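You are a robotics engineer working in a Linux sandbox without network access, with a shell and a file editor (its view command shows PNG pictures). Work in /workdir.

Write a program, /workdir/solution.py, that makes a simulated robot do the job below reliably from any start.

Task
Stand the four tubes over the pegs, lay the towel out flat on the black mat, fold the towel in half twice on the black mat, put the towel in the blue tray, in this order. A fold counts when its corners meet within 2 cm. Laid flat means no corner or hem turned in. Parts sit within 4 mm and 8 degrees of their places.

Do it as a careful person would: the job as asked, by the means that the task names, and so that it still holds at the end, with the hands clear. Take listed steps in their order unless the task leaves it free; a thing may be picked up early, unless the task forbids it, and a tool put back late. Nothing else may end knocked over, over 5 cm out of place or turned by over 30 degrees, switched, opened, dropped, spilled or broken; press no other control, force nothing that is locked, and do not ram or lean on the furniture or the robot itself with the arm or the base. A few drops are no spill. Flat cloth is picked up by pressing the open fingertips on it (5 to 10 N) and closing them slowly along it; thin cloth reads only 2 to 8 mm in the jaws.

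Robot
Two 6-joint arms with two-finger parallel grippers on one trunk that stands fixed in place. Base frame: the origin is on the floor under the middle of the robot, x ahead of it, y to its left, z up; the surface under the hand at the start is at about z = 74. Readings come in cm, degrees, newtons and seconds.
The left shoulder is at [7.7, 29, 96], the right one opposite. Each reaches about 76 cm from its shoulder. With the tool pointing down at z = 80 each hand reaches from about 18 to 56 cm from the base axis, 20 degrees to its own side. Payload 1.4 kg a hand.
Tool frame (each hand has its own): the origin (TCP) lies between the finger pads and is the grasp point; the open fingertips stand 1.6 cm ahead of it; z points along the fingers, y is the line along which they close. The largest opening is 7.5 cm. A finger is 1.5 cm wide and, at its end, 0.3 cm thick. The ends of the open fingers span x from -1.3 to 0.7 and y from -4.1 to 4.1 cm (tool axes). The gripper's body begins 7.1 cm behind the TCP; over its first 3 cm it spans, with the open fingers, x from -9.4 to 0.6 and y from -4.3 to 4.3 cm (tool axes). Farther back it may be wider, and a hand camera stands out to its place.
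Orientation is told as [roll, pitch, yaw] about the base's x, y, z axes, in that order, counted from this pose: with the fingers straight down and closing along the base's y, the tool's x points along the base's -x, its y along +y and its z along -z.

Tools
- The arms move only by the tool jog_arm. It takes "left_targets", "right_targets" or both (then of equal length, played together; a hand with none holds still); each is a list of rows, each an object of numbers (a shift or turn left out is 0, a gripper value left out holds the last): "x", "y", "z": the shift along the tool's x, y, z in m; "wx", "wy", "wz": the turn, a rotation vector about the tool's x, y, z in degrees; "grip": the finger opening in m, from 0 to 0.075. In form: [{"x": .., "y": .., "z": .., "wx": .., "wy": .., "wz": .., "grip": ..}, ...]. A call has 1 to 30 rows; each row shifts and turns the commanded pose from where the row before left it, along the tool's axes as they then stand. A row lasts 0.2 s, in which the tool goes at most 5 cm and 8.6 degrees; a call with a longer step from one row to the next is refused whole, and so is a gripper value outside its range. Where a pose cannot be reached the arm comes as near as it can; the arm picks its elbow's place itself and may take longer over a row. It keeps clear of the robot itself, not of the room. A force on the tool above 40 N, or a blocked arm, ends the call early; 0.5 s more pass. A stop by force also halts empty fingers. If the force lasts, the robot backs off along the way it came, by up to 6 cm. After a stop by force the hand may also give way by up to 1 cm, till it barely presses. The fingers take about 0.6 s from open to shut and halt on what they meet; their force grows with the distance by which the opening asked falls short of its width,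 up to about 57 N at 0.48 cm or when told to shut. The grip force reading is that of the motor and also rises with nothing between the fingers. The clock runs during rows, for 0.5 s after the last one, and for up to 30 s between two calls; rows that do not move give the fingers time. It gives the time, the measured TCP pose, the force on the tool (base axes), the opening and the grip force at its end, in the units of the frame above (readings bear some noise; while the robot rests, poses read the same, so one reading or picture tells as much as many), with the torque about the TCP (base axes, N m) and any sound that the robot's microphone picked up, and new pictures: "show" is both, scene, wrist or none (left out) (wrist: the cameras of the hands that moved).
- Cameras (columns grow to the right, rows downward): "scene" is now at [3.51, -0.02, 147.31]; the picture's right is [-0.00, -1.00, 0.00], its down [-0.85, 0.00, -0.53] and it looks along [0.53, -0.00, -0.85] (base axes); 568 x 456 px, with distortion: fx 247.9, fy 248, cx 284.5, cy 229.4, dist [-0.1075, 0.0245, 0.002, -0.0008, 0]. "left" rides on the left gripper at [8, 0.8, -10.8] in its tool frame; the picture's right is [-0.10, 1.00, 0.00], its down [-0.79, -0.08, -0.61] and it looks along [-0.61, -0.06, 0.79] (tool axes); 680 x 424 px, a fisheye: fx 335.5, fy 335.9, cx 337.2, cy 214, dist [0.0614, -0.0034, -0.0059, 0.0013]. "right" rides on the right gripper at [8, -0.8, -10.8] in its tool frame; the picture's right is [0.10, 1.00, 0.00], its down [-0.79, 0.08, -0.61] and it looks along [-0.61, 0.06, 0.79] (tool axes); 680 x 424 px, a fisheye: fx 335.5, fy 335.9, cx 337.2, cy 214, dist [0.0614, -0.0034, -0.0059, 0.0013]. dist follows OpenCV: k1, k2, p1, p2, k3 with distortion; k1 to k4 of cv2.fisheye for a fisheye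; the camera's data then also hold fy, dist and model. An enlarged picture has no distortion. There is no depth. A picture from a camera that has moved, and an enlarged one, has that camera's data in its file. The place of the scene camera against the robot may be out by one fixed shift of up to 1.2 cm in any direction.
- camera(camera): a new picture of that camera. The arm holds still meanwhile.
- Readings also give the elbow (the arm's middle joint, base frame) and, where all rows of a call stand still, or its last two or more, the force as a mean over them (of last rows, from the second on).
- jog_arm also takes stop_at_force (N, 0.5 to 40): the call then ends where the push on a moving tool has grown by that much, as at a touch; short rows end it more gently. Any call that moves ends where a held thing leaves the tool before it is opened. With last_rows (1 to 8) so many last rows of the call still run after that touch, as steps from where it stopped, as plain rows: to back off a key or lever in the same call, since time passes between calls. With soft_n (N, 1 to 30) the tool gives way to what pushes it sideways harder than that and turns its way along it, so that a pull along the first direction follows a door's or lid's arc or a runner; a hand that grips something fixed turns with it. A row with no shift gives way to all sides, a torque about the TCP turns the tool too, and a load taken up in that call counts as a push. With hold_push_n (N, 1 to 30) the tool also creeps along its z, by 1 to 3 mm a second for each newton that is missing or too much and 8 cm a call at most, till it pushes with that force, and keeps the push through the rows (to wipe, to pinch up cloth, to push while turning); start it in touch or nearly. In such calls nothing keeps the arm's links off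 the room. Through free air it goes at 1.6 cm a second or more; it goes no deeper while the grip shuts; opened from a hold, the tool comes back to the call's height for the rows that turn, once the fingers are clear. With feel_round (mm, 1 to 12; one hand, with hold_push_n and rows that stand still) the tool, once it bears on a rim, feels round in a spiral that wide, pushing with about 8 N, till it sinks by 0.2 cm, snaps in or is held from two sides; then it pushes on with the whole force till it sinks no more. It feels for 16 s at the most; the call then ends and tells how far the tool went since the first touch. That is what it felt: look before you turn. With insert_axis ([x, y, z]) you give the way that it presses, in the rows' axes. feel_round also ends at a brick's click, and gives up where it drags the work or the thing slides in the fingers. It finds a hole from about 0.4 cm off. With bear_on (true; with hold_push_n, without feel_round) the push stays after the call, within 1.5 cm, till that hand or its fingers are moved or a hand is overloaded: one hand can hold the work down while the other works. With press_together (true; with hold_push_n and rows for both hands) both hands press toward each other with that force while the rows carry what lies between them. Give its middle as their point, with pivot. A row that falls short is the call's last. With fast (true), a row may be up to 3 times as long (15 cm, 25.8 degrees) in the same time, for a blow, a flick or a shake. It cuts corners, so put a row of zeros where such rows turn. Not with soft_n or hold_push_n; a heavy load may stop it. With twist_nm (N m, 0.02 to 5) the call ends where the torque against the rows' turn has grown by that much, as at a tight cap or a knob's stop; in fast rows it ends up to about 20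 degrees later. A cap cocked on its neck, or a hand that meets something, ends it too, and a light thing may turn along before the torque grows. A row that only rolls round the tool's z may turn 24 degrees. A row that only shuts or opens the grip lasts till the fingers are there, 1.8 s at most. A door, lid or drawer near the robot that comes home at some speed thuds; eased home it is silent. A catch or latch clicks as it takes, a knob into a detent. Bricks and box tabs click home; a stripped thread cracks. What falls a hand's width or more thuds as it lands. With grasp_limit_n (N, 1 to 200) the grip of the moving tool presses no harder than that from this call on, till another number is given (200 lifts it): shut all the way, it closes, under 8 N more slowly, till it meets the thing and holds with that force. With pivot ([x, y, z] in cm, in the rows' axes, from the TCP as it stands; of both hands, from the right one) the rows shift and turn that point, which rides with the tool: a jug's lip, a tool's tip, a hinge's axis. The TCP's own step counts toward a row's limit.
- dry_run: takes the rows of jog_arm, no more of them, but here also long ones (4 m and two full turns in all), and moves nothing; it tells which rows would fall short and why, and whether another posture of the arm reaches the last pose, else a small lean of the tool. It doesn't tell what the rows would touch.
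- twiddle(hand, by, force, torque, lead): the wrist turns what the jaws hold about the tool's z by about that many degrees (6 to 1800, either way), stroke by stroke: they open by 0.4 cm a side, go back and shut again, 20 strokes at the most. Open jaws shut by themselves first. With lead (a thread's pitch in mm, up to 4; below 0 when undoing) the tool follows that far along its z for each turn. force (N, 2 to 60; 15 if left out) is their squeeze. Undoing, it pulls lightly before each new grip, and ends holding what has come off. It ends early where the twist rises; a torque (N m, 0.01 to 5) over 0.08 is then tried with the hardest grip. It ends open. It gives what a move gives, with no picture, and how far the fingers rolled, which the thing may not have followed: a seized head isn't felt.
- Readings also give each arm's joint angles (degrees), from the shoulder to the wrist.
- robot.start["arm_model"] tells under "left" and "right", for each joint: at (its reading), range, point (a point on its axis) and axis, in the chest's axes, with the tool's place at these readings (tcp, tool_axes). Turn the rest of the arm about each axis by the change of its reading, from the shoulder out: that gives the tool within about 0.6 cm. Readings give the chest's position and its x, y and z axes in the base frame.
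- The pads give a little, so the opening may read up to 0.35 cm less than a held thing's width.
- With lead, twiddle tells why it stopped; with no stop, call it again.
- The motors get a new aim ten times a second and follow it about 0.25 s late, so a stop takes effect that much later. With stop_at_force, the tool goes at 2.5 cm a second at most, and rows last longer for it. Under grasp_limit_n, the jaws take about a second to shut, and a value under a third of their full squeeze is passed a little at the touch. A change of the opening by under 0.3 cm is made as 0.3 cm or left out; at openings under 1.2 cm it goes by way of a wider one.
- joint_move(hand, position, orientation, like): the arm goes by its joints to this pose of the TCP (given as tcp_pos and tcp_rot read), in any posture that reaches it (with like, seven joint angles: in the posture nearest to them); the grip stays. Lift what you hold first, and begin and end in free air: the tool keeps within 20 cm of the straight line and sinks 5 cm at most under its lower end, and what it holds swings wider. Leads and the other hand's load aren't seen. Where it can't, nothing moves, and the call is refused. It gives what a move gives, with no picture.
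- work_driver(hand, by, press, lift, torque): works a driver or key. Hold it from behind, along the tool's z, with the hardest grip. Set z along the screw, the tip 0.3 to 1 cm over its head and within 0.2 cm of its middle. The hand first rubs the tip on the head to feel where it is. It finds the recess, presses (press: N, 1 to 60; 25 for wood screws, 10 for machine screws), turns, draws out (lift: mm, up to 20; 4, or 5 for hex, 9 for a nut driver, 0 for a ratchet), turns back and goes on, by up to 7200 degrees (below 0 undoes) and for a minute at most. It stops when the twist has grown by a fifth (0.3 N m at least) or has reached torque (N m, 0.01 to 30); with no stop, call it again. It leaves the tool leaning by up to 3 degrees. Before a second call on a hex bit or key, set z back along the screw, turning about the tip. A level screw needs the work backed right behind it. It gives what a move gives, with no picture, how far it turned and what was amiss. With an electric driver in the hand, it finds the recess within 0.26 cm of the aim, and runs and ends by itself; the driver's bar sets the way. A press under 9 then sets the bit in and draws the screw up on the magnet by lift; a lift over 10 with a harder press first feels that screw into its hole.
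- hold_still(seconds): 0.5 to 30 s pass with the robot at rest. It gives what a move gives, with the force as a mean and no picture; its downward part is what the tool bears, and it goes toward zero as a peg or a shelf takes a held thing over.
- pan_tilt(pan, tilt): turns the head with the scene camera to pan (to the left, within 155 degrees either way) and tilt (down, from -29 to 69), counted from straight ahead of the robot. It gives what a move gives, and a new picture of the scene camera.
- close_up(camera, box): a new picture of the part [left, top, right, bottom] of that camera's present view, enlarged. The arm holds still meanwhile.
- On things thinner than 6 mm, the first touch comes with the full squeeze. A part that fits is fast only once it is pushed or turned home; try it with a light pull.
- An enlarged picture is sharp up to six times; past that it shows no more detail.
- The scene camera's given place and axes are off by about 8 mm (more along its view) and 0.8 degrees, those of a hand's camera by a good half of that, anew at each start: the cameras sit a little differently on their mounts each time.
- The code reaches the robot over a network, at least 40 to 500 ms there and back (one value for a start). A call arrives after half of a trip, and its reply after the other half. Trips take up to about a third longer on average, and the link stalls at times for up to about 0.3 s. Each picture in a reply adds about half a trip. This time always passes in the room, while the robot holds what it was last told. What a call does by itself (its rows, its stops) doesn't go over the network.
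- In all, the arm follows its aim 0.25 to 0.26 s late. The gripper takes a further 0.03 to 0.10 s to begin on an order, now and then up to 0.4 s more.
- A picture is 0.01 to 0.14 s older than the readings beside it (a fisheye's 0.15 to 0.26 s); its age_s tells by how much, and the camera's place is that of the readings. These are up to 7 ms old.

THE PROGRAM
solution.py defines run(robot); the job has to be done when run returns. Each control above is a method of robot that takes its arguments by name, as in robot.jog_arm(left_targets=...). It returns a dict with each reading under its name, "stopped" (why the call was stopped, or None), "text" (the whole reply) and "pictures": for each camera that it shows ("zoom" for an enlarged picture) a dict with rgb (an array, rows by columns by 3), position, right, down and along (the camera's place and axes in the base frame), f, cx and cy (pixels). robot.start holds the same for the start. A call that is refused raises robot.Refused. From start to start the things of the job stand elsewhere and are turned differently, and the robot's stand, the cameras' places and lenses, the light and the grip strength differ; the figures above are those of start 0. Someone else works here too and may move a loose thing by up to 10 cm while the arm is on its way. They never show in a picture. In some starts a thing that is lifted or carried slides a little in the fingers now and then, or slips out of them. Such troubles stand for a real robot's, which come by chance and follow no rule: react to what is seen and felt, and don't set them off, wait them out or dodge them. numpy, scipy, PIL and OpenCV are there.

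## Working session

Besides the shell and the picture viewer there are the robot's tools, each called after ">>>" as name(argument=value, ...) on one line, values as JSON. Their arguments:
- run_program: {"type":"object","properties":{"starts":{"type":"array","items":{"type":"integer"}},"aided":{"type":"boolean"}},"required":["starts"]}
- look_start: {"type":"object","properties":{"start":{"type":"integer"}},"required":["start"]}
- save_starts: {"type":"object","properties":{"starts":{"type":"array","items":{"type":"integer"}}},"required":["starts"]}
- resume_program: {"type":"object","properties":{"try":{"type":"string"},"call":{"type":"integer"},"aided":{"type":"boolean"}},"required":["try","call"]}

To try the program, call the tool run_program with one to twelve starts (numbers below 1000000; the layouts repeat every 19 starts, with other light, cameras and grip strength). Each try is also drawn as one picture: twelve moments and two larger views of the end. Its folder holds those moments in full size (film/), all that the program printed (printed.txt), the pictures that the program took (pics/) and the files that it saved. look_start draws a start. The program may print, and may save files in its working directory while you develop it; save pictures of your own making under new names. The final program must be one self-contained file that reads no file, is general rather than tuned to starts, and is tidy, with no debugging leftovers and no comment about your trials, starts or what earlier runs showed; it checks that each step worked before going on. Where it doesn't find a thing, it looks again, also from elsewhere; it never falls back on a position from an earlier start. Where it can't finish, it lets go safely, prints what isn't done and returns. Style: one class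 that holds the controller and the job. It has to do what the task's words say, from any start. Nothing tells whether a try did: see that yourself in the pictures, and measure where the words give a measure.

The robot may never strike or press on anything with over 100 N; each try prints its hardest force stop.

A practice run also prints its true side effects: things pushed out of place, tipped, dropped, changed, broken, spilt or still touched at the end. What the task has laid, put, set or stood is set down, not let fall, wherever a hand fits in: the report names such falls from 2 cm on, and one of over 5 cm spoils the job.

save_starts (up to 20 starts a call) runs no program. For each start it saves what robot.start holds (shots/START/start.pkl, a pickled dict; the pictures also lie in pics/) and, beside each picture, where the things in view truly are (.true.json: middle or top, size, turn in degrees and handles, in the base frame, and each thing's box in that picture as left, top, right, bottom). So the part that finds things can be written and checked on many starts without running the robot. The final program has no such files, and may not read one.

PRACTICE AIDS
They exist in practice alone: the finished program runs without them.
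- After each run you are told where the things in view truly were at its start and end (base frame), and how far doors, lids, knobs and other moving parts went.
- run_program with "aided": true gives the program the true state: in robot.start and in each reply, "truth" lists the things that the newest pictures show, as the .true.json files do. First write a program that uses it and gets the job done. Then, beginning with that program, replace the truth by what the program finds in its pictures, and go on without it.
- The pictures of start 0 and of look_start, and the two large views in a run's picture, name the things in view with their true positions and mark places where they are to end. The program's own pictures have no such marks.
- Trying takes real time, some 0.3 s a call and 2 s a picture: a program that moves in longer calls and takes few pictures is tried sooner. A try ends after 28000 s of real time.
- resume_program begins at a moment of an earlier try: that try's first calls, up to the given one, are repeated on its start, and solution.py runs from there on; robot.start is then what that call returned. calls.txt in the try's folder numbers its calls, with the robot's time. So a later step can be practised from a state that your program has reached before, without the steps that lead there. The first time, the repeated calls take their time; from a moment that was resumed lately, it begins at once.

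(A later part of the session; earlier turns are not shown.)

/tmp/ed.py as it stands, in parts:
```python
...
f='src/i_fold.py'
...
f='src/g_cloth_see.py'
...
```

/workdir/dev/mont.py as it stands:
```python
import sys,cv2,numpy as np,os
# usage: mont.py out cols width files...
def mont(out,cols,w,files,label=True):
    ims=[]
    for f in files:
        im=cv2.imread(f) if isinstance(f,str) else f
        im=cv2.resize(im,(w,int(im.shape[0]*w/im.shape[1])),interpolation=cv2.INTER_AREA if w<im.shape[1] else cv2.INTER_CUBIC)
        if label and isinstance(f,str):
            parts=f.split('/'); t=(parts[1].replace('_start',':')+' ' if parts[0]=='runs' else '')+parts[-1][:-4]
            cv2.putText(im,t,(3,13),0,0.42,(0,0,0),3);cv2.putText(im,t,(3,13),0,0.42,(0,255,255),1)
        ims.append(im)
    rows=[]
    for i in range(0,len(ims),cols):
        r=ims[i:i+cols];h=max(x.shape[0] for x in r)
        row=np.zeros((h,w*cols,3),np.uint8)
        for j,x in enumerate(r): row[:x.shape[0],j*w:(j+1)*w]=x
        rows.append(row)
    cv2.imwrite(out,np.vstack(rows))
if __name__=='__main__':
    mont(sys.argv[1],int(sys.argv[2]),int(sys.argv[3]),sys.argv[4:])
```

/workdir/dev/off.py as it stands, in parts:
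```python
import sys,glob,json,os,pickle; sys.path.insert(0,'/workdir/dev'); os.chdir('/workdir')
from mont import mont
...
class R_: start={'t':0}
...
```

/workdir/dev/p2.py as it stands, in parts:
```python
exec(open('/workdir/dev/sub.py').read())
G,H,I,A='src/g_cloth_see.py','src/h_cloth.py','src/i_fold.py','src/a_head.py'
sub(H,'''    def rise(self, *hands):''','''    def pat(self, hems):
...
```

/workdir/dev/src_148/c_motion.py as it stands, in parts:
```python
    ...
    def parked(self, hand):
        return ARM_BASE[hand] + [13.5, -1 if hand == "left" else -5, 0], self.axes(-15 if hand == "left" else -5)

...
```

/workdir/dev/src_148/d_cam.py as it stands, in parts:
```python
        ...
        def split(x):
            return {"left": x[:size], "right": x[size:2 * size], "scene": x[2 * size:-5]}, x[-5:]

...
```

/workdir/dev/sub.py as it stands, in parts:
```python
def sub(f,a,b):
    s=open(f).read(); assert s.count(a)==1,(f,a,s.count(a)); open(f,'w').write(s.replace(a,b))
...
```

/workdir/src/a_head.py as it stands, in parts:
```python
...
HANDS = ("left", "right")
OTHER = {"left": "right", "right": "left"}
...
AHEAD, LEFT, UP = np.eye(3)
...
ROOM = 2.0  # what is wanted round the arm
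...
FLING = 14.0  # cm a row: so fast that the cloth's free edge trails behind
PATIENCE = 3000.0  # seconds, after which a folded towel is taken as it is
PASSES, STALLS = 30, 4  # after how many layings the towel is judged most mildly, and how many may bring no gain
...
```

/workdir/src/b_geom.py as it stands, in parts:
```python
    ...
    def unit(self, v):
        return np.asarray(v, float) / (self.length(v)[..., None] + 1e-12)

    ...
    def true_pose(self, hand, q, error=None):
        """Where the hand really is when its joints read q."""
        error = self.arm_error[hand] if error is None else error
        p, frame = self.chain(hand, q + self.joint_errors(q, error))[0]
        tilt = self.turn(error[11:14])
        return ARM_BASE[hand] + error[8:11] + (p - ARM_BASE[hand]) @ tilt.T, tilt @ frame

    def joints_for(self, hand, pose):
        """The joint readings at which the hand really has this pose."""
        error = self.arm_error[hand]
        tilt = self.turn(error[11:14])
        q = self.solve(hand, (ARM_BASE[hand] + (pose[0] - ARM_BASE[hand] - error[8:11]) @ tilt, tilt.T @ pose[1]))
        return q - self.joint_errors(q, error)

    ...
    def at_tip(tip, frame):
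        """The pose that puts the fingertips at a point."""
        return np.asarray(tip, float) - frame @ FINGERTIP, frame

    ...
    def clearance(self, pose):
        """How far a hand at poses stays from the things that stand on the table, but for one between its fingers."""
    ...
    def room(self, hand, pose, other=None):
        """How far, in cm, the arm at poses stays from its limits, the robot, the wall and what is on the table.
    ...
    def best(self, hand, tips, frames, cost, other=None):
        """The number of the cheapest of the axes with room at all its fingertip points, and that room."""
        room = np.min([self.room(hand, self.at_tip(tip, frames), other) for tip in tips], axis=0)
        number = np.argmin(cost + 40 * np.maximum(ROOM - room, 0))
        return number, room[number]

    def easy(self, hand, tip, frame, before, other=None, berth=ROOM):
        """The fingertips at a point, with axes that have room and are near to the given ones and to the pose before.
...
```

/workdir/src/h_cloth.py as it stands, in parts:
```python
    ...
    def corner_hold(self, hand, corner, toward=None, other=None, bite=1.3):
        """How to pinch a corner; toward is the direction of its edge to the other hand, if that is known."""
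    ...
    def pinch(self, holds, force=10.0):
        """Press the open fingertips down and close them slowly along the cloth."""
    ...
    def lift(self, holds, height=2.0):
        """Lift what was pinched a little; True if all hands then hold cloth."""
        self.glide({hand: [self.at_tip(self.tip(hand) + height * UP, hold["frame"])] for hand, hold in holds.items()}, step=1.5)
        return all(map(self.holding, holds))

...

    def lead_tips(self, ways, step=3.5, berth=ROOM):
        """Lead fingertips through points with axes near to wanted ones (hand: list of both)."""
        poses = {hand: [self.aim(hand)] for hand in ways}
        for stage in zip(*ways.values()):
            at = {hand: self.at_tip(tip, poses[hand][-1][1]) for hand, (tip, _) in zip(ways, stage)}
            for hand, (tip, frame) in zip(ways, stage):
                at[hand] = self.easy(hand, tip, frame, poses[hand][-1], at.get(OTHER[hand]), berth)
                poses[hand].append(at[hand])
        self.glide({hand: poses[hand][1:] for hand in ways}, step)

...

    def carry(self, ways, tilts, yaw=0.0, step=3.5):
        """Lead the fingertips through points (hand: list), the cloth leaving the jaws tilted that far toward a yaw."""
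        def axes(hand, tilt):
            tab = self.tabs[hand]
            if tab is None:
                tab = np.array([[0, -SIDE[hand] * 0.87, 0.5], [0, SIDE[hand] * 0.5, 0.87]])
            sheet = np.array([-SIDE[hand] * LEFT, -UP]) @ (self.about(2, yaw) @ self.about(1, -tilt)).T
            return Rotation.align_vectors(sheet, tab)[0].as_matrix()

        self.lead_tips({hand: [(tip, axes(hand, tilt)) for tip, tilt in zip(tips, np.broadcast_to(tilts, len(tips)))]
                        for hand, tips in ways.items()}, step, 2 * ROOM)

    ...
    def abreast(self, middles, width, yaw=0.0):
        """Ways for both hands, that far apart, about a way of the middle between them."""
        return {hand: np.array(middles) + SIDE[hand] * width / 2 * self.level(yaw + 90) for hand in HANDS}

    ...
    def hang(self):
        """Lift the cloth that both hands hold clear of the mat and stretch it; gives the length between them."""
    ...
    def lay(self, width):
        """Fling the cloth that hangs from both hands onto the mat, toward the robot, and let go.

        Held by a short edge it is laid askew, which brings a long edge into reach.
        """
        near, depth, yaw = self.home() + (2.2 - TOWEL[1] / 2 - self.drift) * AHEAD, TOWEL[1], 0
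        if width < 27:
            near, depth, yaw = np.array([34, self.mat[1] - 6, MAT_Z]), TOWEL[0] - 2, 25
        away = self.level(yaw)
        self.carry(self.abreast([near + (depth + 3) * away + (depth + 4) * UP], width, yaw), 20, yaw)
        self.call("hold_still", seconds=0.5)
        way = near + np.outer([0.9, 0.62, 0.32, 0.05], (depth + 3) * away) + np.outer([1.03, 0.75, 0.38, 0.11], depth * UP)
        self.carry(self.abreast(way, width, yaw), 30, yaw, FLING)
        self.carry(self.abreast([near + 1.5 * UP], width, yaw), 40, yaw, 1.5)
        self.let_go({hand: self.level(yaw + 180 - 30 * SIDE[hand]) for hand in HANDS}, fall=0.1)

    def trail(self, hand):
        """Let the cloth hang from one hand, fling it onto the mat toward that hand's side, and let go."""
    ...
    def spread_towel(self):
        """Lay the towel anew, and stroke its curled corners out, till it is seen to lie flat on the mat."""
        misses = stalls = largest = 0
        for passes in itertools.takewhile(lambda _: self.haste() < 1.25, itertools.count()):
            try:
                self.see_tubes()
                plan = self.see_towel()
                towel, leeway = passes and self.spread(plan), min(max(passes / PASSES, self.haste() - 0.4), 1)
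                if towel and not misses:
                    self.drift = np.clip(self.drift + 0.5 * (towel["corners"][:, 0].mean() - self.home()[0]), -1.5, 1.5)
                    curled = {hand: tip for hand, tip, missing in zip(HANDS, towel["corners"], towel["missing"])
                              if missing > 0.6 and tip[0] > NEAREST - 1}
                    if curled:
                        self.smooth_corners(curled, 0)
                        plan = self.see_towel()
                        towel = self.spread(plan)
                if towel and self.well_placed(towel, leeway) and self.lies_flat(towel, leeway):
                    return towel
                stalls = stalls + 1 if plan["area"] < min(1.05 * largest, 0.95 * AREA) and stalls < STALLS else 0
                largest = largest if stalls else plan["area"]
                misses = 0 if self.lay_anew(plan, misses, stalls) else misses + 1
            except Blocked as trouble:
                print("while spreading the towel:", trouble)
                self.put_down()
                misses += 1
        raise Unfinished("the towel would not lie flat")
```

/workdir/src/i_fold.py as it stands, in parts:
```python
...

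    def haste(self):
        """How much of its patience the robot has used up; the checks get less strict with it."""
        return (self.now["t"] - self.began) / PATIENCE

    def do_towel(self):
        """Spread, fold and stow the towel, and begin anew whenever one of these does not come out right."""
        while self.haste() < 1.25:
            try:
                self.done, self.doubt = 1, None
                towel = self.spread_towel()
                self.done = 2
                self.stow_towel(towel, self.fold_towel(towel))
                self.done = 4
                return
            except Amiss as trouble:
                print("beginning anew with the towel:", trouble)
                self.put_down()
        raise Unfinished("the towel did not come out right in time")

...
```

View /workdir/pics/m.png

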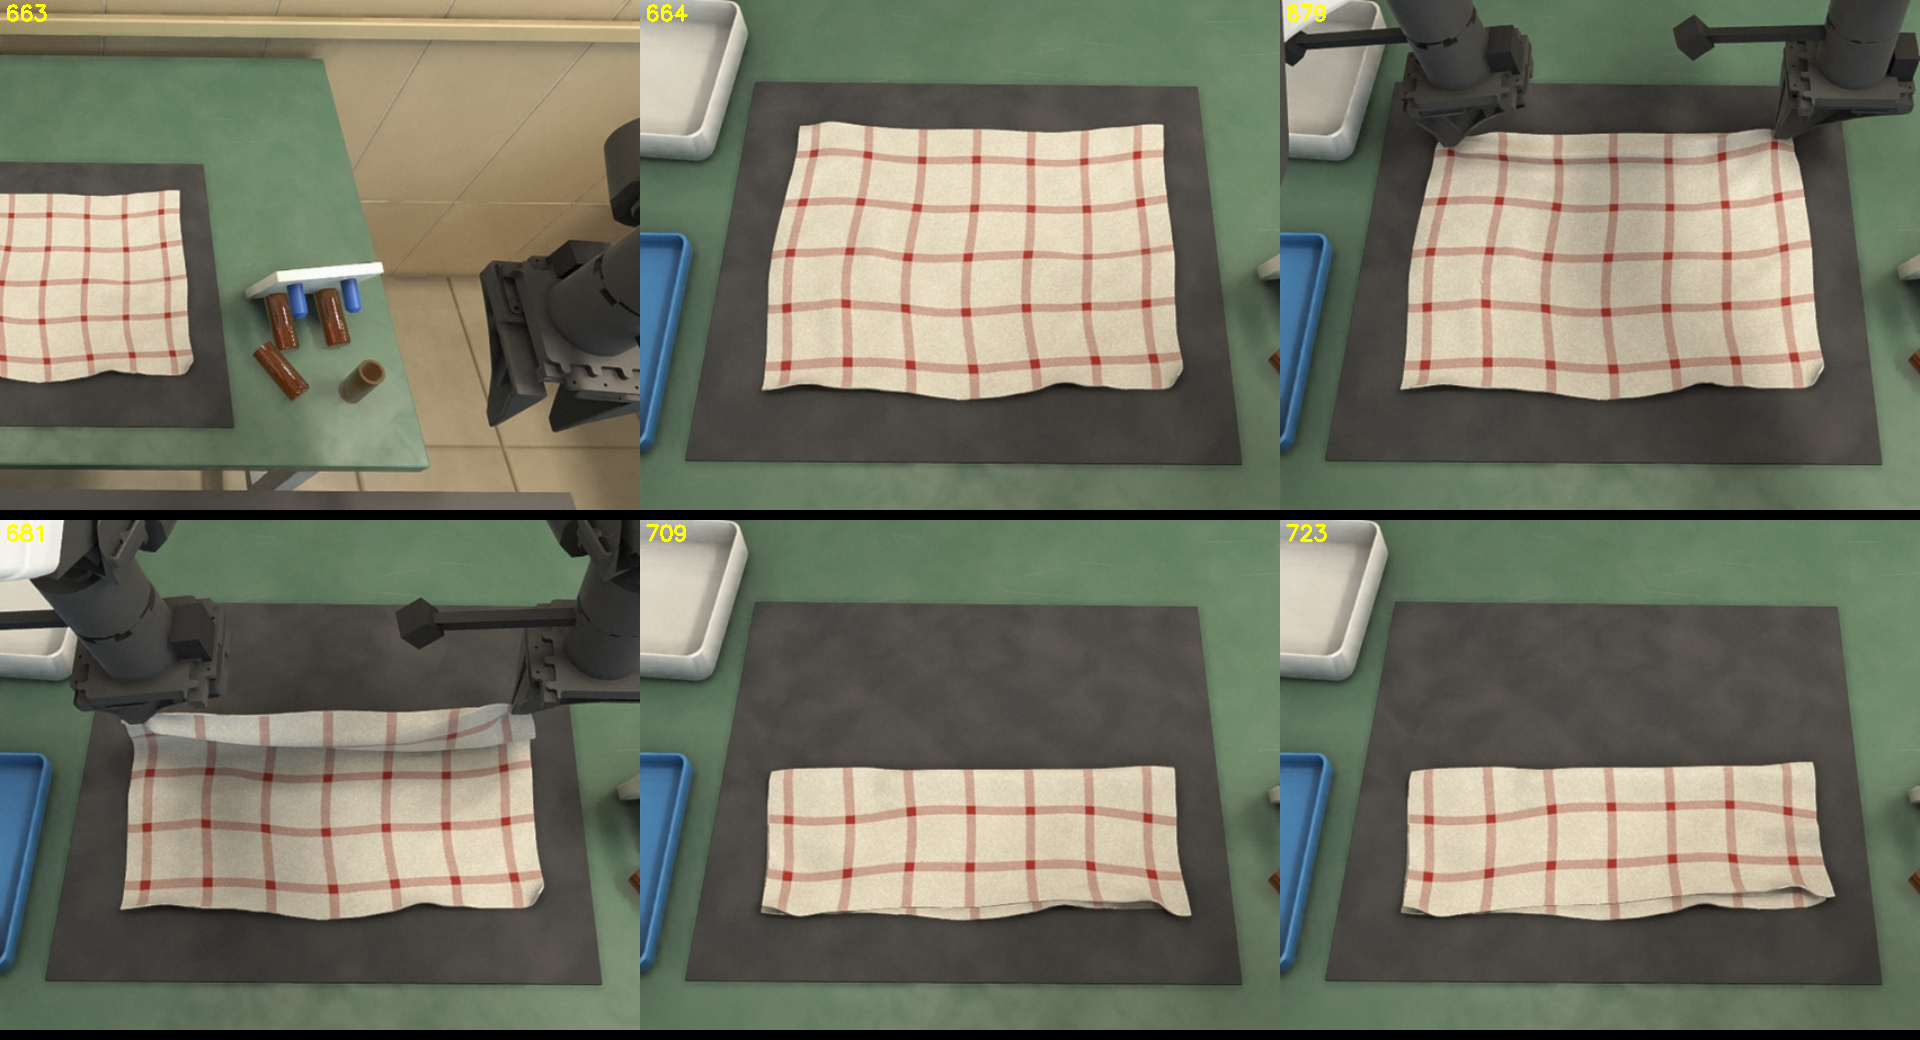

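```bash
cd /workdir && cat src/b_geom.py; grep -n "def see_tubes" -A45 src/e_tubes_see.py src/f_tubes.py | cut -d- -f3- | cut -c1-170
```

```text
    # ------------------------------------------------------------------ geometry

    @staticmethod
    def turn(vector):
        """Rotation matrix of a rotation vector."""
        return cv2.Rodrigues(np.radians(np.asarray(vector, float)))[0]

    @staticmethod
    def turn_between(a, b):
        """Rotation vector, in the axes a, that leads from the axes a to the axes b."""
        return Rotation.from_matrix(np.swapaxes(a, -1, -2) @ b).as_rotvec(degrees=True)

    @staticmethod
    def angle_between(a, b):
        return np.degrees(np.arccos(np.clip(((a * b).sum((-2, -1)) - 1) / 2, -1, 1)))

    @staticmethod
    def about(axis, angle):
        """Rotation matrices for angles about the x, y or z axis (0, 1 or 2)."""
        c, s = np.cos(np.radians(angle)), np.sin(np.radians(angle))
        i, j = (axis + 1) % 3, (axis + 2) % 3
        m = np.zeros(np.shape(angle) + (3, 3))
        m[..., axis, axis], m[..., i, i], m[..., j, j], m[..., j, i], m[..., i, j] = 1, c, c, s, -s
        return m

    @staticmethod
    def length(v):
        return np.linalg.norm(v, axis=-1)

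    def unit(self, v):
        return np.asarray(v, float) / (self.length(v)[..., None] + 1e-12)

    @staticmethod
    def heading(v):
        return np.degrees(np.arctan2(v[..., 1], v[..., 0]))

    def level(self, heading):
        """Level unit vector with this heading."""
        return self.about(2, heading)[..., 0]

    @staticmethod
    def every(*ranges):
        """All combinations of the values, as one flat array for each range."""
        return [values.ravel() for values in np.meshgrid(*ranges, indexing="ij")]

    def axes(self, heading=0.0, lean=0.0, side=0.0):
        """Tool axes: the fingers lean from straight down toward the heading, then to its left."""
        return self.about(2, heading) @ self.about(1, np.negative(lean)) @ self.about(0, side) @ FINGERS_DOWN

    def chain(self, hand, q):
        """Nominal pose at the joint angles q, and each joint's point and axis."""
        p, frame, points, spins = ARM_BASE[hand] + 0 * q[..., :3], np.eye(3), [], []
        for joint, (offset, axis, sign, zero) in enumerate(LINKS):
            p = p + frame @ offset
            frame = frame @ self.about(axis, sign * (q[..., joint] - zero))
            points.append(p)
            spins.append(sign * frame[..., axis])
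        frame = frame @ FINGERS_DOWN
        return (p + frame @ HAND, frame), np.stack(points, -2), np.stack(spins, -2)

    def solve(self, hand, pose):
        """Nominal joint angles for a pose; out of reach the elbow comes out under its limit."""
        p, frame = pose
        wrist = p - frame @ HAND - ARM_BASE[hand]
        yaw = self.heading(wrist)
        frame = self.about(2, -yaw) @ frame
        side, pitch = np.arcsin(np.clip(frame[..., 1, 2], -1, 1)), np.arctan2(frame[..., 0, 2], -frame[..., 2, 2])
        roll = np.arctan2(frame[..., 1, 0], frame[..., 1, 1])
        r = self.length(wrist[..., :2]) - SHOULDER - WRIST * np.sin(pitch)
        h = wrist[..., 2] + WRIST * np.cos(pitch)
        fore = np.hypot(*FOREARM)
        c = (r * r + h * h - UPPER_ARM ** 2 - fore ** 2) / (2 * UPPER_ARM * fore)
        crook = np.arctan2(FOREARM[1], FOREARM[0])
        straightest = np.cos(np.radians(JOINT_LOW[2]) - crook)
        bend = np.arccos(np.clip(c, -1, straightest))
        shoulder = np.arctan2(r, h) - np.arctan2(fore * np.sin(bend), UPPER_ARM + fore * np.cos(bend))
        shoulder, elbow, pitch, side, roll = np.degrees([shoulder, bend + crook, pitch, side, roll])
        beyond = 40 * np.maximum(c - straightest, 0)
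        return np.stack([yaw, shoulder, elbow - beyond, 180 - pitch - shoulder - elbow, side, roll], -1)

    @staticmethod
    def joint_errors(q, error):
        """True less read joint angles: fixed offsets, and the bending under the arm's weight."""
        upper, fore = np.sin(np.radians(q[..., 1:2])), np.sin(np.radians(q[..., 1:2] + q[..., 2:3] - 14))
        return error[:6] + error[6] * (upper + fore) * np.eye(6)[1] + error[7] * fore * np.eye(6)[2]

    def true_pose(self, hand, q, error=None):
        """Where the hand really is when its joints read q."""
        error = self.arm_error[hand] if error is None else error
        p, frame = self.chain(hand, q + self.joint_errors(q, error))[0]
        tilt = self.turn(error[11:14])
        return ARM_BASE[hand] + error[8:11] + (p - ARM_BASE[hand]) @ tilt.T, tilt @ frame

    def joints_for(self, hand, pose):
        """The joint readings at which the hand really has this pose."""
        error = self.arm_error[hand]
        tilt = self.turn(error[11:14])
        q = self.solve(hand, (ARM_BASE[hand] + (pose[0] - ARM_BASE[hand] - error[8:11]) @ tilt, tilt.T @ pose[1]))
        return q - self.joint_errors(q, error)

    def joints(self, hand):
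        q = np.delete(np.array(self.now[hand + "_joint angles"], float), 2) - [0, 0, 0, 0, 90, 0]
        return q * ([-1, 1, 1, 1, 1, -1] if hand == "left" else [1, 1, 1, 1, -1, 1])

    def pose(self, hand):
        return self.true_pose(hand, self.joints(hand))

    def aim(self, hand):
        """The pose that the hand was last sent to."""
        return self.true_pose(hand, self.goal[hand])

    @staticmethod
    def at_tip(tip, frame):
        """The pose that puts the fingertips at a point."""
        return np.asarray(tip, float) - frame @ FINGERTIP, frame

    def tip(self, hand):
        p, frame = self.pose(hand)
        return p + frame @ FINGERTIP

    def bearing(self, hand, point):
        return self.heading(point - ARM_BASE[hand])

    # ------------------------------------------------------------- room to move

    @staticmethod
    def carried(pose, points):
        """Where points that are given in the tool's axes lie at a pose."""
        return pose[0][..., None, :] + points @ np.swapaxes(pose[1], -1, -2)

    def balls(self, hand, q):
        """The middles of the balls (BALL_SIZES) that hold the hand, the forearm and the upper arm."""
        pose, points, _ = self.chain(hand, q)
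        shoulder, elbow, wrist = np.moveaxis(points[..., 1:4, :], -2, 0)
        return np.concatenate([self.carried(pose, HAND_BALLS), np.linspace(wrist, elbow, 4, axis=-2),
                               np.linspace(elbow, shoulder, 7, axis=-2)], -2)

    def gap(self, balls, others, sizes=BALL_SIZES, other_sizes=BALL_SIZES):
        between = self.length(balls[..., :, None, :] - others[..., None, :, :])
        return (between - sizes[:, None] - other_sizes).min((-2, -1))

    def clearance(self, pose):
        """How far a hand at poses stays from the things that stand on the table, but for one between its fingers."""
        skin = self.carried(pose, np.r_[HAND_SKIN, FINGER_SKIN])
        gaps = [np.full(skin.shape[:-2], 99.0)]
        for x, y, radius, top in self.obstacles:
            apart = np.maximum(self.length(skin[..., :2] - [x, y]) - radius, skin[..., 2] - top).min(-1)
            gaps.append(np.where(self.length(pose[0][..., :2] - [x, y]) < 1.5, 99, apart))
        return np.min(gaps, axis=0)

    def room(self, hand, pose, other=None):
        """How far, in cm, the arm at poses stays from its limits, the robot, the wall and what is on the table.

        other is the pose of the other hand, where that one matters.
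        """
        q = self.joints_for(hand, pose)
        balls, skin = self.balls(hand, q), self.carried(pose, HAND_SKIN)
        plate = np.hypot(np.maximum(balls[..., :4, 0] - PLATE_EDGE[0], 0), balls[..., :4, 2] - PLATE_EDGE[1])
        rooms = [np.minimum(q - JOINT_LOW, JOINT_HIGH - q).min(-1) / 3,
                 (plate - PLATE_EDGE[2] - BALL_SIZES[:4]).min(-1),
                 self.gap(balls[..., :4, :], balls[..., 8:, :], BALL_SIZES[:4], BALL_SIZES[8:]),
                 (self.wall - balls[..., 1] - BALL_SIZES).min(-1),
                 (skin[..., 2] - 1.2 * (skin[..., 1] > self.rims)).min(-1) - TABLE_Z,
                 self.clearance(pose)]
        if other is not None:
            other_q = self.joints_for(OTHER[hand], other)
            others = self.balls(OTHER[hand], other_q)
            wrists = balls[..., 4, :] - others[4] + KNUCKLE[0] * (self.level(q[..., 0]) - self.level(other_q[0]))
            rooms += [self.gap(balls, others), self.length(wrists) - 2 * KNUCKLE[1]]
        return np.min(rooms, axis=0)

    def best(self, hand, tips, frames, cost, other=None):
        """The number of the cheapest of the axes with room at all its fingertip points, and that room."""
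        room = np.min([self.room(hand, self.at_tip(tip, frames), other) for tip in tips], axis=0)
        number = np.argmin(cost + 40 * np.maximum(ROOM - room, 0))
        return number, room[number]

    def easy(self, hand, tip, frame, before, other=None, berth=ROOM):
        """The fingertips at a point, with axes that have room and are near to the given ones and to the pose before.

        On the way there the hand gives what stands on the table that wide a berth.
        """
        frames = frame @ self.nudges
        cost = self.angle_between(frame, frames) + 0.5 * self.angle_between(before[1], frames)
        turns, ends = self.turn_between(before[1], frames), self.at_tip(tip, frames)[0]
        for part in (1 / 3, 2 / 3, 1):
            pose = before[0] + part * (ends - before[0]), before[1] @ Rotation.from_rotvec(part * turns, degrees=True).as_matrix()
            wanted = berth - (1 - part) * max(berth - self.clearance(before), 0)
            cost += 12 * np.maximum(wanted - self.clearance(pose), 0)
        return self.at_tip(tip, frames[self.best(hand, [tip], frames, cost, other)[0]])

src/e_tubes_see.py:89:    def see_tubes(self):
        """A new look at the bench: how many pegs are covered, the free ones, and the tubes that stand on the table.

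        All of them are kept clear of from then on.
        """
        x, y = self.every(np.arange(17, 82, 0.3), self.mat[1] - np.arange(8, 47, 0.3))
        grid = np.c_[x, y, np.full(len(x), TABLE_Z)]
        view = self.close_look(self.overview, np.r_[grid, grid + 8 * UP])
        amber, (_, over_red, over_blue) = self.amber(view), self.tints(view["rgb"])
        brown = ndimage.binary_closing((over_red < -0.22) & (amber > 0.7), iterations=2)
        glass = np.where(brown, 1, np.where(amber > 0.12, 0.45, -1))
        inner = (np.arange(0.8, 6, 1)[:, None, None] * UP + 0.7 * self.level(np.arange(0, 360, 60))).reshape(-1, 3)
        free, tubes, obstacles = [], [], []

        def explain(foot):
            foot = (self.fit_tube(view, foot) or [foot])[0]
            hull = cv2.convexHull(self.hull(view, TUBE + [0, 0.15], foot).astype(np.int32))
            cv2.fillConvexPoly(glass, hull, 0.4)
            obstacles.append((*foot[:2], TUBE[0, 1], foot[2] + TUBE[-1, 0]))
            return foot

        for spot in self.find_pegs(view):
            foot = self.fit_peg(view, spot)
            if foot is not None:
                free.append(foot)
                obstacles.append((*foot[:2], PEG[0, 1], BASE_Z + PEG[-1, 0]))
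            elif self.share(view, brown, spot + inner[6:]) > 0.5:
                explain(spot)
        covered = len(obstacles) - len(free)
        grid = grid[self.share(view, brown, grid[:, None] + 2 * UP) * self.share(view, self.table_top(view)[1], grid[:, None]) > 0]
        for _ in range(4 if free and len(grid) else 0):
            beyond = self.share(view, glass, grid[:, None] + np.outer([-2.8, 9.3], UP))
            score = self.share(view, glass, grid[:, None] + inner) - 0.05 * beyond
            if score.max() > 0.56:
                tubes.append(explain(grid[score.argmax()]))
        if covered == 4 or free and tubes:
            self.obstacles = obstacles
        return dict(covered=covered, pegs=free, tubes=tubes)
```

```bash
cd /workdir && R=runs/150_start199; sed -n '525,607p' $R/calls.txt | cut -c1-110 | tr '\n' ';' | cut -c1-5000; python3 - <<'EOF'
import cv2,numpy as np
R='runs/150_start199/'
ims=[]
for n in ['pics/583_zoom','pics/584_zoom','pics/604_zoom','film/08_1038s','pics/635_zoom','pics/636_zoom']:
    im=cv2.imread(R+n+'.png'); im=cv2.resize(im,(640,int(640*im.shape[0]/im.shape[1]))); c=np.zeros((620,640,3),np.uint8); c[:min(620,len(im))]=im[:620]; cv2.putText(c,n,(5,20),0,0.7,(0,255,255),2); ims.append(c)
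cv2.imwrite('pics/m.png',np.vstack([np.hstack(ims[:3]),np.hstack(ims[3:])]))
EOF
cat $R/pics/635_zoom.json | cut -c1-600
```

```text
525 987.1 s jog_arm;526 989.6 s jog_arm;527 994.7 s jog_arm;528 994.9 s close_up;529 995.6 s close_up;530 999.4 s jog_arm;531 1000.7 s jog_arm;532 1001.6 s jog_arm;533 1002.9 s jog_arm;534 1004.0 s jog_arm;535 1005.2 s jog_arm;536 1006.3 s jog_arm;537 1007.4 s jog_arm;538 1008.5 s jog_arm;539 1009.6 s jog_arm;540 1011.3 s jog_arm;541 1012.6 s jog_arm;542 1013.9 s jog_arm;543 1014.8 s jog_arm;544 1015.7 s jog_arm;545 1017.0 s jog_arm;546 1018.1 s jog_arm;547 1019.8 s jog_arm;548 1023.3 s jog_arm;549 1023.5 s close_up;550 1027.4 s jog_arm;551 1028.7 s jog_arm;552 1029.6 s jog_arm;553 1031.1 s jog_arm;554 1032.4 s jog_arm;555 1035.6 s jog_arm;556 1037.0 s joint_move;557 1038.4 s joint_move;558 1039.5 s jog_arm;559 1040.8 s jog_arm;560 1045.6 s jog_arm;561 1046.9 s jog_arm;562 1048.3 s jog_arm;563 1049.5 s jog_arm;564 1050.4 s joint_move;565 1051.3 s joint_move;566 1052.4 s jog_arm;567 1054.6 s jog_arm;568 1055.8 s hold_still;569 1058.0 s jog_arm;570 1059.0 s joint_move;571 1059.9 s joint_move;572 1062.6 s jog_arm;573 1064.1 s jog_arm;574 1065.2 s jog_arm;575 1070.0 s jog_arm;576 1071.5 s jog_arm;577 1074.0 s jog_arm;578 1078.7 s jog_arm;579 1078.9 s close_up;580 1079.2 s close_up;581 1083.1 s jog_arm;582 1084.4 s jog_arm;583 1085.3 s jog_arm;584 1086.8 s jog_arm;585 1087.9 s jog_arm;586 1089.0 s jog_arm;587 1090.1 s jog_arm;588 1091.2 s jog_arm;589 1092.3 s jog_arm;590 1093.4 s jog_arm;591 1095.1 s jog_arm;592 1096.4 s jog_arm;593 1097.8 s jog_arm;594 1098.7 s joint_move;595 1099.6 s joint_move;596 1100.7 s jog_arm;597 1102.4 s jog_arm;598 1103.5 s jog_arm;599 1105.3 s jog_arm;600 1108.8 s jog_arm;601 1109.9 s jog_arm;602 1111.6 s jog_arm;603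 1112.7 s jog_arm;604 1114.2 s jog_arm;605 1116.8 s jog_arm;606 1117.0 s close_up;607 1117.3 s close_up;
{"position": [3.46, 0.01, 147.27], "right": [0.002, -1.0, 0.0], "down": [-0.849, -0.0017, -0.5285], "along": [0.5285, 0.001, -0.849], "f": 591.8, "cx": 69.4, "cy": 213.5, "age_s": 0.063}
```

View /workdir/pics/m.png

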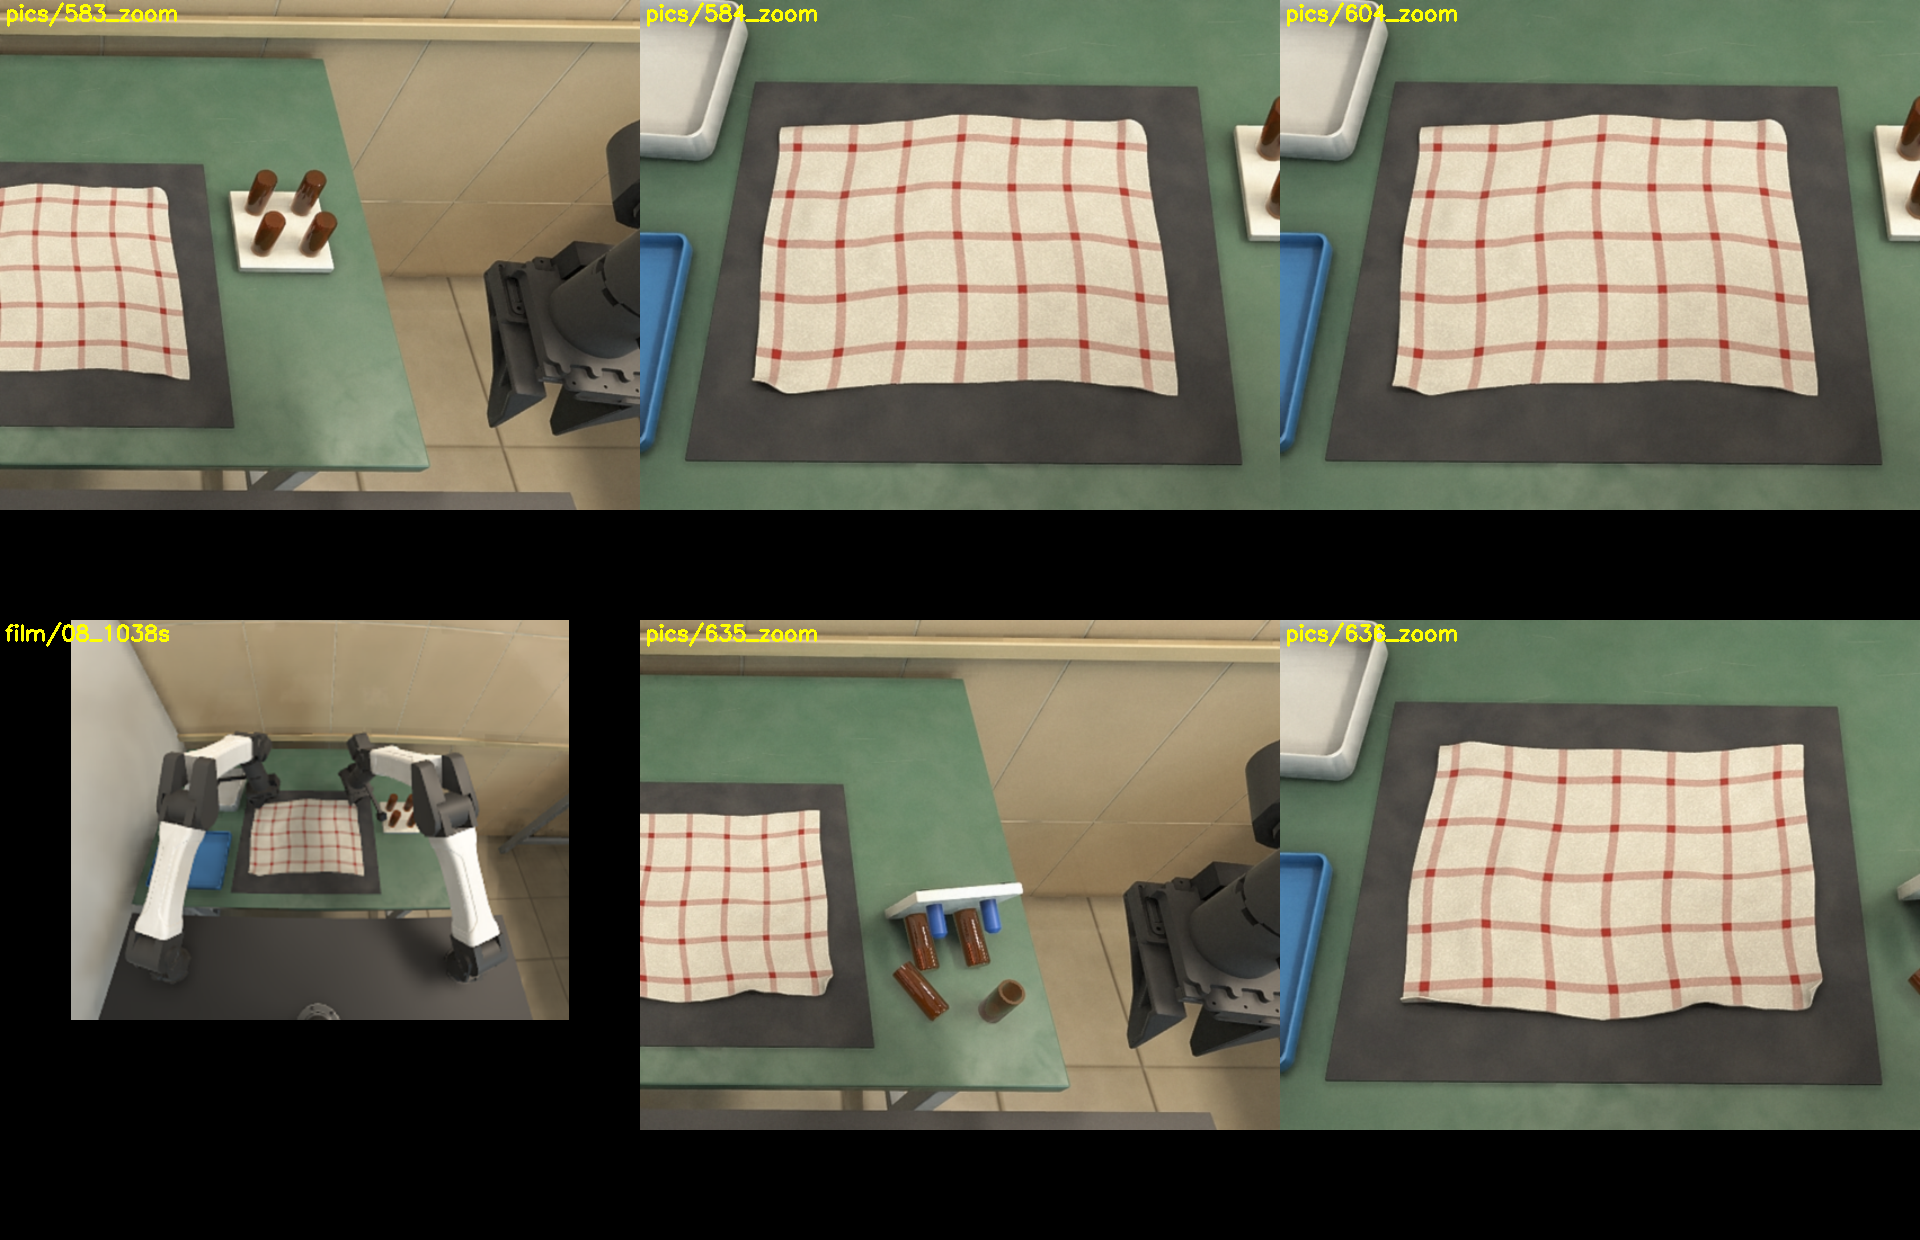

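```bash
cd /workdir && cat > /tmp/f.py <<'EOF'
import sys; sys.path.insert(0,'/workdir/dev')
from off import *
import glob
for d in sorted(glob.glob('runs/150_start*')):
    L=[l.split() for l in open(d+'/calls.txt')]; T=[float(l[1]) for l in L]; N=[l[3] for l in L]
    fl=[i for i in range(len(N)-5) if N[i]=='hold_still' and T[i]>230 and N[i+1]=='jog_arm']
    print(d[-3:],len(fl),[(i+1,round(T[i+1]-T[i],1),round(T[i+4]-T[i+3],1)) for i in fl if N[i+2]=='joint_move'], 'jm',sum(n=='joint_move' for n in N))
class F(Job):
    def joints(s,h): return s.goal[h]
    def call(s,*a,**k): return {}
    def holding(s,h): return True
    def span(s): return min(super().span(),32.3)
    def settle(s,*a,**k): pass
    def send(s,aims,grips=None,fast=False,again=True):
        name=[f.function for f in __import__('inspect').stack()[1:7] if f.function in('hang','lay','let_go','lift','pinch','shed')]
        q=np.array([s.sent['right'],*aims.get('right',[])]); qq=np.concatenate([np.linspace(a,b,5)[1:] for a,b in zip(q,q[1:])] or [q])
        if name and name[0]!='pinch': print(name[:1],fast,len(q),'minclear',s.clearance(s.true_pose('right',qq)).min().round(1))
        if fast:
            for h in aims:
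                for a in [s.sent[h],*aims[h]]:
                    p=s.true_pose(h,a); print('   ',h,a.round(0),p[0].round(1),'z',p[1][:,2].round(2),'x',p[1][:,0].round(2),'clear',s.clearance(p).round(1),'room',s.room(h,p).round(1))
        s.sent.update({h:a[-1] for h,a in aims.items()})
j=F(R_()); j.mat=np.array([43,3.5,0,17.8,20.8]); j.rims=24.3; j.wall=58; j.drift=-0.7
j.obstacles=[(x,y,1.33,82) for x in (47,53) for y in(-23,-29)]
for h in HANDS: j.sent[h]=j.goal[h]=j.joints_for(h,j.parked(h)); j.lead[h]=np.zeros(6)
for (l,r) in (([56.5,20.7],[57.5,-12.5]),):
    L=dict(tip=np.r_[l,74.6],edges=np.array([-AHEAD,-LEFT])); Rr=dict(tip=np.r_[r,74.6],edges=np.array([-AHEAD,LEFT])); t=j.unit(Rr['tip']-L['tip'])
    a=j.corner_hold('left',L,t); b=j.corner_hold('right',Rr,-t,j.at_tip(a['tip'],a['frame']))
    print(b['frame'].round(2),b['room']); holds=dict(left=a,right=b)
    j.pinch(holds); j.lift(holds); w=j.hang(); j.lay(w-0.3)
EOF
python3 /tmp/f.py
```

```text
192 9 [] jm 8
193 27 [(838, 2.7, 1.2)] jm 19
194 33 [] jm 22
195 8 [] jm 10
196 8 [] jm 4
197 21 [(672, 2.2, 2.4), (763, 2.1, 2.4)] jm 25
198 7 [] jm 13
199 19 [(317, 3.6, 1.1), (568, 2.2, 2.7)] jm 37
200 25 [(449, 2.6, 2.9)] jm 21
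201 39 [(235, 3.5, 1.1), (940, 3.8, 2.8)] jm 46
202 27 [] jm 24
203 8 [] jm 9
[[-0.91 -0.26  0.32]
 [-0.23  0.97  0.11]
 [-0.34  0.03 -0.94]] 4.201832684980804
['lift'] False 4 minclear 3.8
['hang'] False 18 minclear 2.4
['hang'] False 4 minclear 20.3
['hang'] False 4 minclear 20.8
['hang'] False 4 minclear 20.9
['hang'] False 4 minclear 20.9
['lay'] False 6 minclear 11.8
['lay'] True 8 minclear 2.6
    left [-14.  44.  36.  68.  -5.  89.] [ 61.5  19.7 104.9] z [ 0.51 -0.21 -0.84] x [ 0.26  0.96 -0.08] clear 33.6 room 2.3
    left [-15.  34.  56.  53.  -1.  71.] [ 59.6  19.3 104. ] z [ 0.58 -0.18 -0.79] x [ 0.01  0.98 -0.22] clear 32.6 room 9.1
    left [-18.  15. 100.  28.   1.  72.] [51.9 19.3 96.9] z [ 0.58 -0.18 -0.79] x [ 0.06  0.98 -0.18] clear 33.0 room 15.3
    left [-21.   9. 118.  15.   1.  71.] [47.7 19.2 92.1] z [ 0.58 -0.19 -0.79] x [ 0.07  0.98 -0.18] clear 33.2 room 15.8
    left [-23.   7. 133.   2.   3.  68.] [43.4 19.1 87.3] z [ 0.58 -0.19 -0.79] x [ 0.07  0.98 -0.19] clear 33.6 room 13.9
    left [-27.   6. 145.  -9.   5.  65.] [39.6 19.1 83.7] z [ 0.58 -0.2  -0.79] x [ 0.06  0.98 -0.2 ] clear 34.3 room 10.1
    left [-31.  12. 155. -21.   7.  61.] [35.1 19.4 78.9] z [ 0.55 -0.18 -0.82] x [ 0.05  0.98 -0.19] clear 35.6 room 5.4
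    left [-31.  12. 155. -15.   6.  62.] [33.2 20.2 77.8] z [ 0.46 -0.15 -0.87] x [ 0.07  0.99 -0.14] clear 36.4 room 4.0
    right [  1.  40.  77. -14.  76. -32.] [ 61.8 -13.8 103.5] z [ 0.22  0.97 -0.06] x [ 0.31 -0.12 -0.94] clear 11.8 room 3.9
    right [ -0.  34.  93. -32.  79. -27.] [ 58.3 -14.1 102.8] z [ 0.2   0.98 -0.02] x [ 0.36 -0.09 -0.93] clear 10.8 room 3.1
    right [  3.  25. 104.  26.  65. -95.] [ 49.4 -14.7  92.8] z [ 0.14  0.91 -0.38] x [ 0.48 -0.4  -0.78] clear 5.2 room 5.2
    right [   8.   20.  112.   33.   48. -111.] [ 44.8 -15.3  88.4] z [ 0.07  0.75 -0.65] x [ 0.6  -0.56 -0.58] clear 5.3 room 2.4
    right [  15.   16.  123.   18.   30. -112.] [ 44.1 -14.7  85.9] z [ 0.2   0.58 -0.79] x [ 0.72 -0.64 -0.29] clear 5.7 room 2.1
    right [ 16.  12. 143. -13.  40. -84.] [ 39.3 -12.6  83.5] z [ 0.26  0.75 -0.61] x [ 0.51 -0.64 -0.57] clear 2.6 room 2.6
    right [ 19.  21. 160. -48.  34. -65.] [ 34.9 -13.6  78.5] z [ 0.39  0.73 -0.57] x [ 0.32 -0.68 -0.66] clear 9.1 room 1.9
    right [ 19.  21. 160. -42.  35. -71.] [ 33.3 -14.   77.3] z [ 0.31  0.72 -0.62] x [ 0.35 -0.69 -0.63] clear 9.6 room 1.4
['lay'] False 4 minclear 8.5
['let_go'] False 2 minclear 9.0
['let_go'] False 12 minclear 7.4
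['shed'] False 2 minclear 10.3
['shed'] False 8 minclear 10.8
['shed'] False 7 minclear 13.5
```

```bash
cd /workdir && cp -r src src_bak_150 && cat > /tmp/ed.py <<'EOF'
import sys; sys.path.insert(0,'/workdir/dev')
from sub import *
f='src/b_geom.py'
sub(f,'''    def easy(self, hand, tip, frame, before, other=None, berth=ROOM):''','''    def easy(self, hand, tip, frame, before, other=None, berth=ROOM, fling=()):''')
sub(f,'''        On the way there the hand gives what stands on the table that wide a berth.
''','''        On the way there the hand gives what stands on the table that wide a berth.  It cannot dodge in a
        fling, so these axes have to keep it clear all along the points of one.
''')
sub(f,'''        return self.at_tip(tip, frames[self.best(hand, [tip], frames, cost, other)[0]])''','''        if len(fling):
            points = np.linspace(fling[:-1], fling[1:], 4)[1:].reshape(-1, 3)
            cost += 15 * np.maximum(berth + 1 - np.min([self.clearance(self.at_tip(point, frames)) for point in points], 0), 0)
        return self.at_tip(tip, frames[self.best(hand, [tip], frames, cost, other)[0]])''')
f='src/h_cloth.py'
sub(f,'def lead_tips(self, ways, step=3.5, berth=ROOM):','def lead_tips(self, ways, step=3.5, berth=ROOM, fling=None):')
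sub(f,'at.get(OTHER[hand]), berth)','at.get(OTHER[hand]), berth, fling[hand] if fling else ())')
sub(f,'''    def carry(self, ways, tilts, yaw=0.0, step=3.5):
        """Lead the fingertips through points (hand: list), the cloth leaving the jaws tilted that far toward a yaw."""''','''    def carry(self, ways, tilts, yaw=0.0, step=3.5, fling=None):
        """Lead the fingertips through points (hand: list), the cloth leaving the jaws tilted that far toward a yaw.

        fling are the ways of the fast move that this is, or leads up to.
        """''')
sub(f,'step, 2 * ROOM)','step, 2 * ROOM, fling)')
sub(f,'''        self.carry(self.abreast([near + (depth + 3) * away + (depth + 4) * UP], width, yaw), 20, yaw)
        self.call("hold_still", seconds=0.5)
        way = near + np.outer([0.9, 0.62, 0.32, 0.05], (depth + 3) * away) + np.outer([1.03, 0.75, 0.38, 0.11], depth * UP)
        self.carry(self.abreast(way, width, yaw), 30, yaw, FLING)
''','''        way = near + np.outer([0.9, 0.62, 0.32, 0.05], (depth + 3) * away) + np.outer([1.03, 0.75, 0.38, 0.11], depth * UP)
        fling = self.abreast(way, width, yaw)
        self.carry(self.abreast([near + (depth + 3) * away + (depth + 4) * UP], width, yaw), 20, yaw, fling=fling)
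        self.call("hold_still", seconds=0.5)
        self.carry(fling, 30, yaw, FLING, fling)
''')
sub(f,'itertools.takewhile(lambda _: self.haste() < 1.25, itertools.count())','itertools.takewhile(lambda _: self.spent() < TIME_LIMIT, itertools.count())')
f='src/i_fold.py'
sub(f,'''    def haste(self):
        """How much of its patience the robot has used up; the checks get less strict with it."""
        return (self.now["t"] - self.began) / PATIENCE
''','''    def spent(self):
        return self.now["t"] - self.began

    def haste(self):
        """Grows from 0 to 1 as the robot's patience is used up; the checks get a little less strict with it."""
        return np.sqrt(self.spent() / PATIENCE)
''')
sub(f,'while self.haste() < 1.25:','while self.spent() < TIME_LIMIT:')
f='src/a_head.py'
sub(f,'PATIENCE = 3000.0  # seconds, after which a folded towel is taken as it is','PATIENCE, TIME_LIMIT = 6000.0, 2850.0  # seconds, after which a folded towel is taken as it is, and the job is given up')
EOF
python3 /tmp/ed.py && sed -i '/^for d in sorted/,/^    print(d/d' /tmp/f.py && python3 - <<'EOF'
s=open('/tmp/f.py').read()
s=s.replace("for h in aims:\n                for a in","for h in ['right']:\n                for a in").replace("if name and name[0]!='pinch'","if name and name[0]=='lay'")
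s=s.replace("for (l,r) in (([56.5,20.7],[57.5,-12.5]),):","for (l,r,sg) in (([56.5,20.7],[57.5,-12.5],-1),([31,20.7],[31,-12.5],1)):")
s=s.replace("[-AHEAD,","[sg*AHEAD,")
open('/tmp/f.py','w').write(s)
EOF
time python3 /tmp/f.py
```

```text
[[-0.91 -0.26  0.32]
 [-0.23  0.97  0.11]
 [-0.34  0.03 -0.94]] 4.201832684980804
['lay'] False 7 minclear 16.7
['lay'] True 6 minclear 4.5
    right [  6.  42.  49.  43.  47. -36.] [ 61.1 -13.6 103.8] z [ 0.4   0.78 -0.48] x [-0.22 -0.42 -0.88] clear 17.3 room 6.7
    right [ 10.  25.  79.  20.  28. -45.] [ 60.5 -14.9 103.8] z [ 0.64  0.59 -0.49] x [-0.   -0.64 -0.77] clear 17.5 room 16.7
    right [ 13.  12. 115.  -3.  31. -38.] [ 51.6 -13.3  96.7] z [ 0.58  0.66 -0.47] x [-0.04 -0.55 -0.83] clear 9.8 room 9.8
    right [ 16.  10. 145. -33.  28. -35.] [ 43.2 -13.4  87.2] z [ 0.59  0.66 -0.46] x [-0.05 -0.54 -0.84] clear 6.2 room 6.2
    right [ 29.  17. 159. -45.   9. -56.] [ 36.3 -14.5  79.4] z [ 0.58  0.5  -0.65] x [ 0.15 -0.85 -0.51] clear 9.7 room 4.7
    right [ 29.  17. 159. -39.  15. -50.] [ 33.3 -13.8  77.5] z [ 0.45  0.54 -0.71] x [ 0.06 -0.81 -0.58] clear 11.9 room 3.0
['lay'] False 6 minclear 8.5
[[-0.   -1.    0.03]
 [-1.    0.    0.  ]
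 [-0.   -0.03 -1.  ]] 2.036994205883797
['lay'] False 6 minclear 19.7
['lay'] True 6 minclear 9.4
    right [ 28.  39.  53.  45. -20. -69.] [ 60.9 -12.1 104.7] z [ 0.72 -0.01 -0.69] x [-0.01 -1.   -0.01] clear 19.7 room 7.8
    right [ 26.  48.  37.  74. -10. -64.] [ 55.7 -12.8 100. ] z [ 0.41  0.01 -0.91] x [-0.02 -1.   -0.02] clear 15.5 room 2.5
    right [ 32.  24.  89.  32. -18. -59.] [ 51.5 -11.7  96.7] z [ 0.63  0.03 -0.78] x [-0.05 -1.   -0.08] clear 11.8 room 11.8
    right [ 40.  18. 121.   9. -22. -51.] [ 43.  -11.5  87. ] z [ 0.63  0.03 -0.78] x [-0.07 -0.99 -0.1 ] clear 9.4 room 9.4
    right [ 49.  24. 138.  -8. -26. -40.] [ 34.6 -11.8  78.5] z [ 0.6   0.02 -0.8 ] x [-0.09 -0.99 -0.09] clear 12.7 room 4.8
    right [ 49.  24. 138.  -2. -24. -45.] [ 33.3 -13.   77.8] z [ 0.52 -0.02 -0.85] x [-0.01 -1.    0.02] clear 12.9 room 3.7
['lay'] False 4 minclear 13.2
real	0m9.718s
user	0m9.574s
sys	0m0.328s
```

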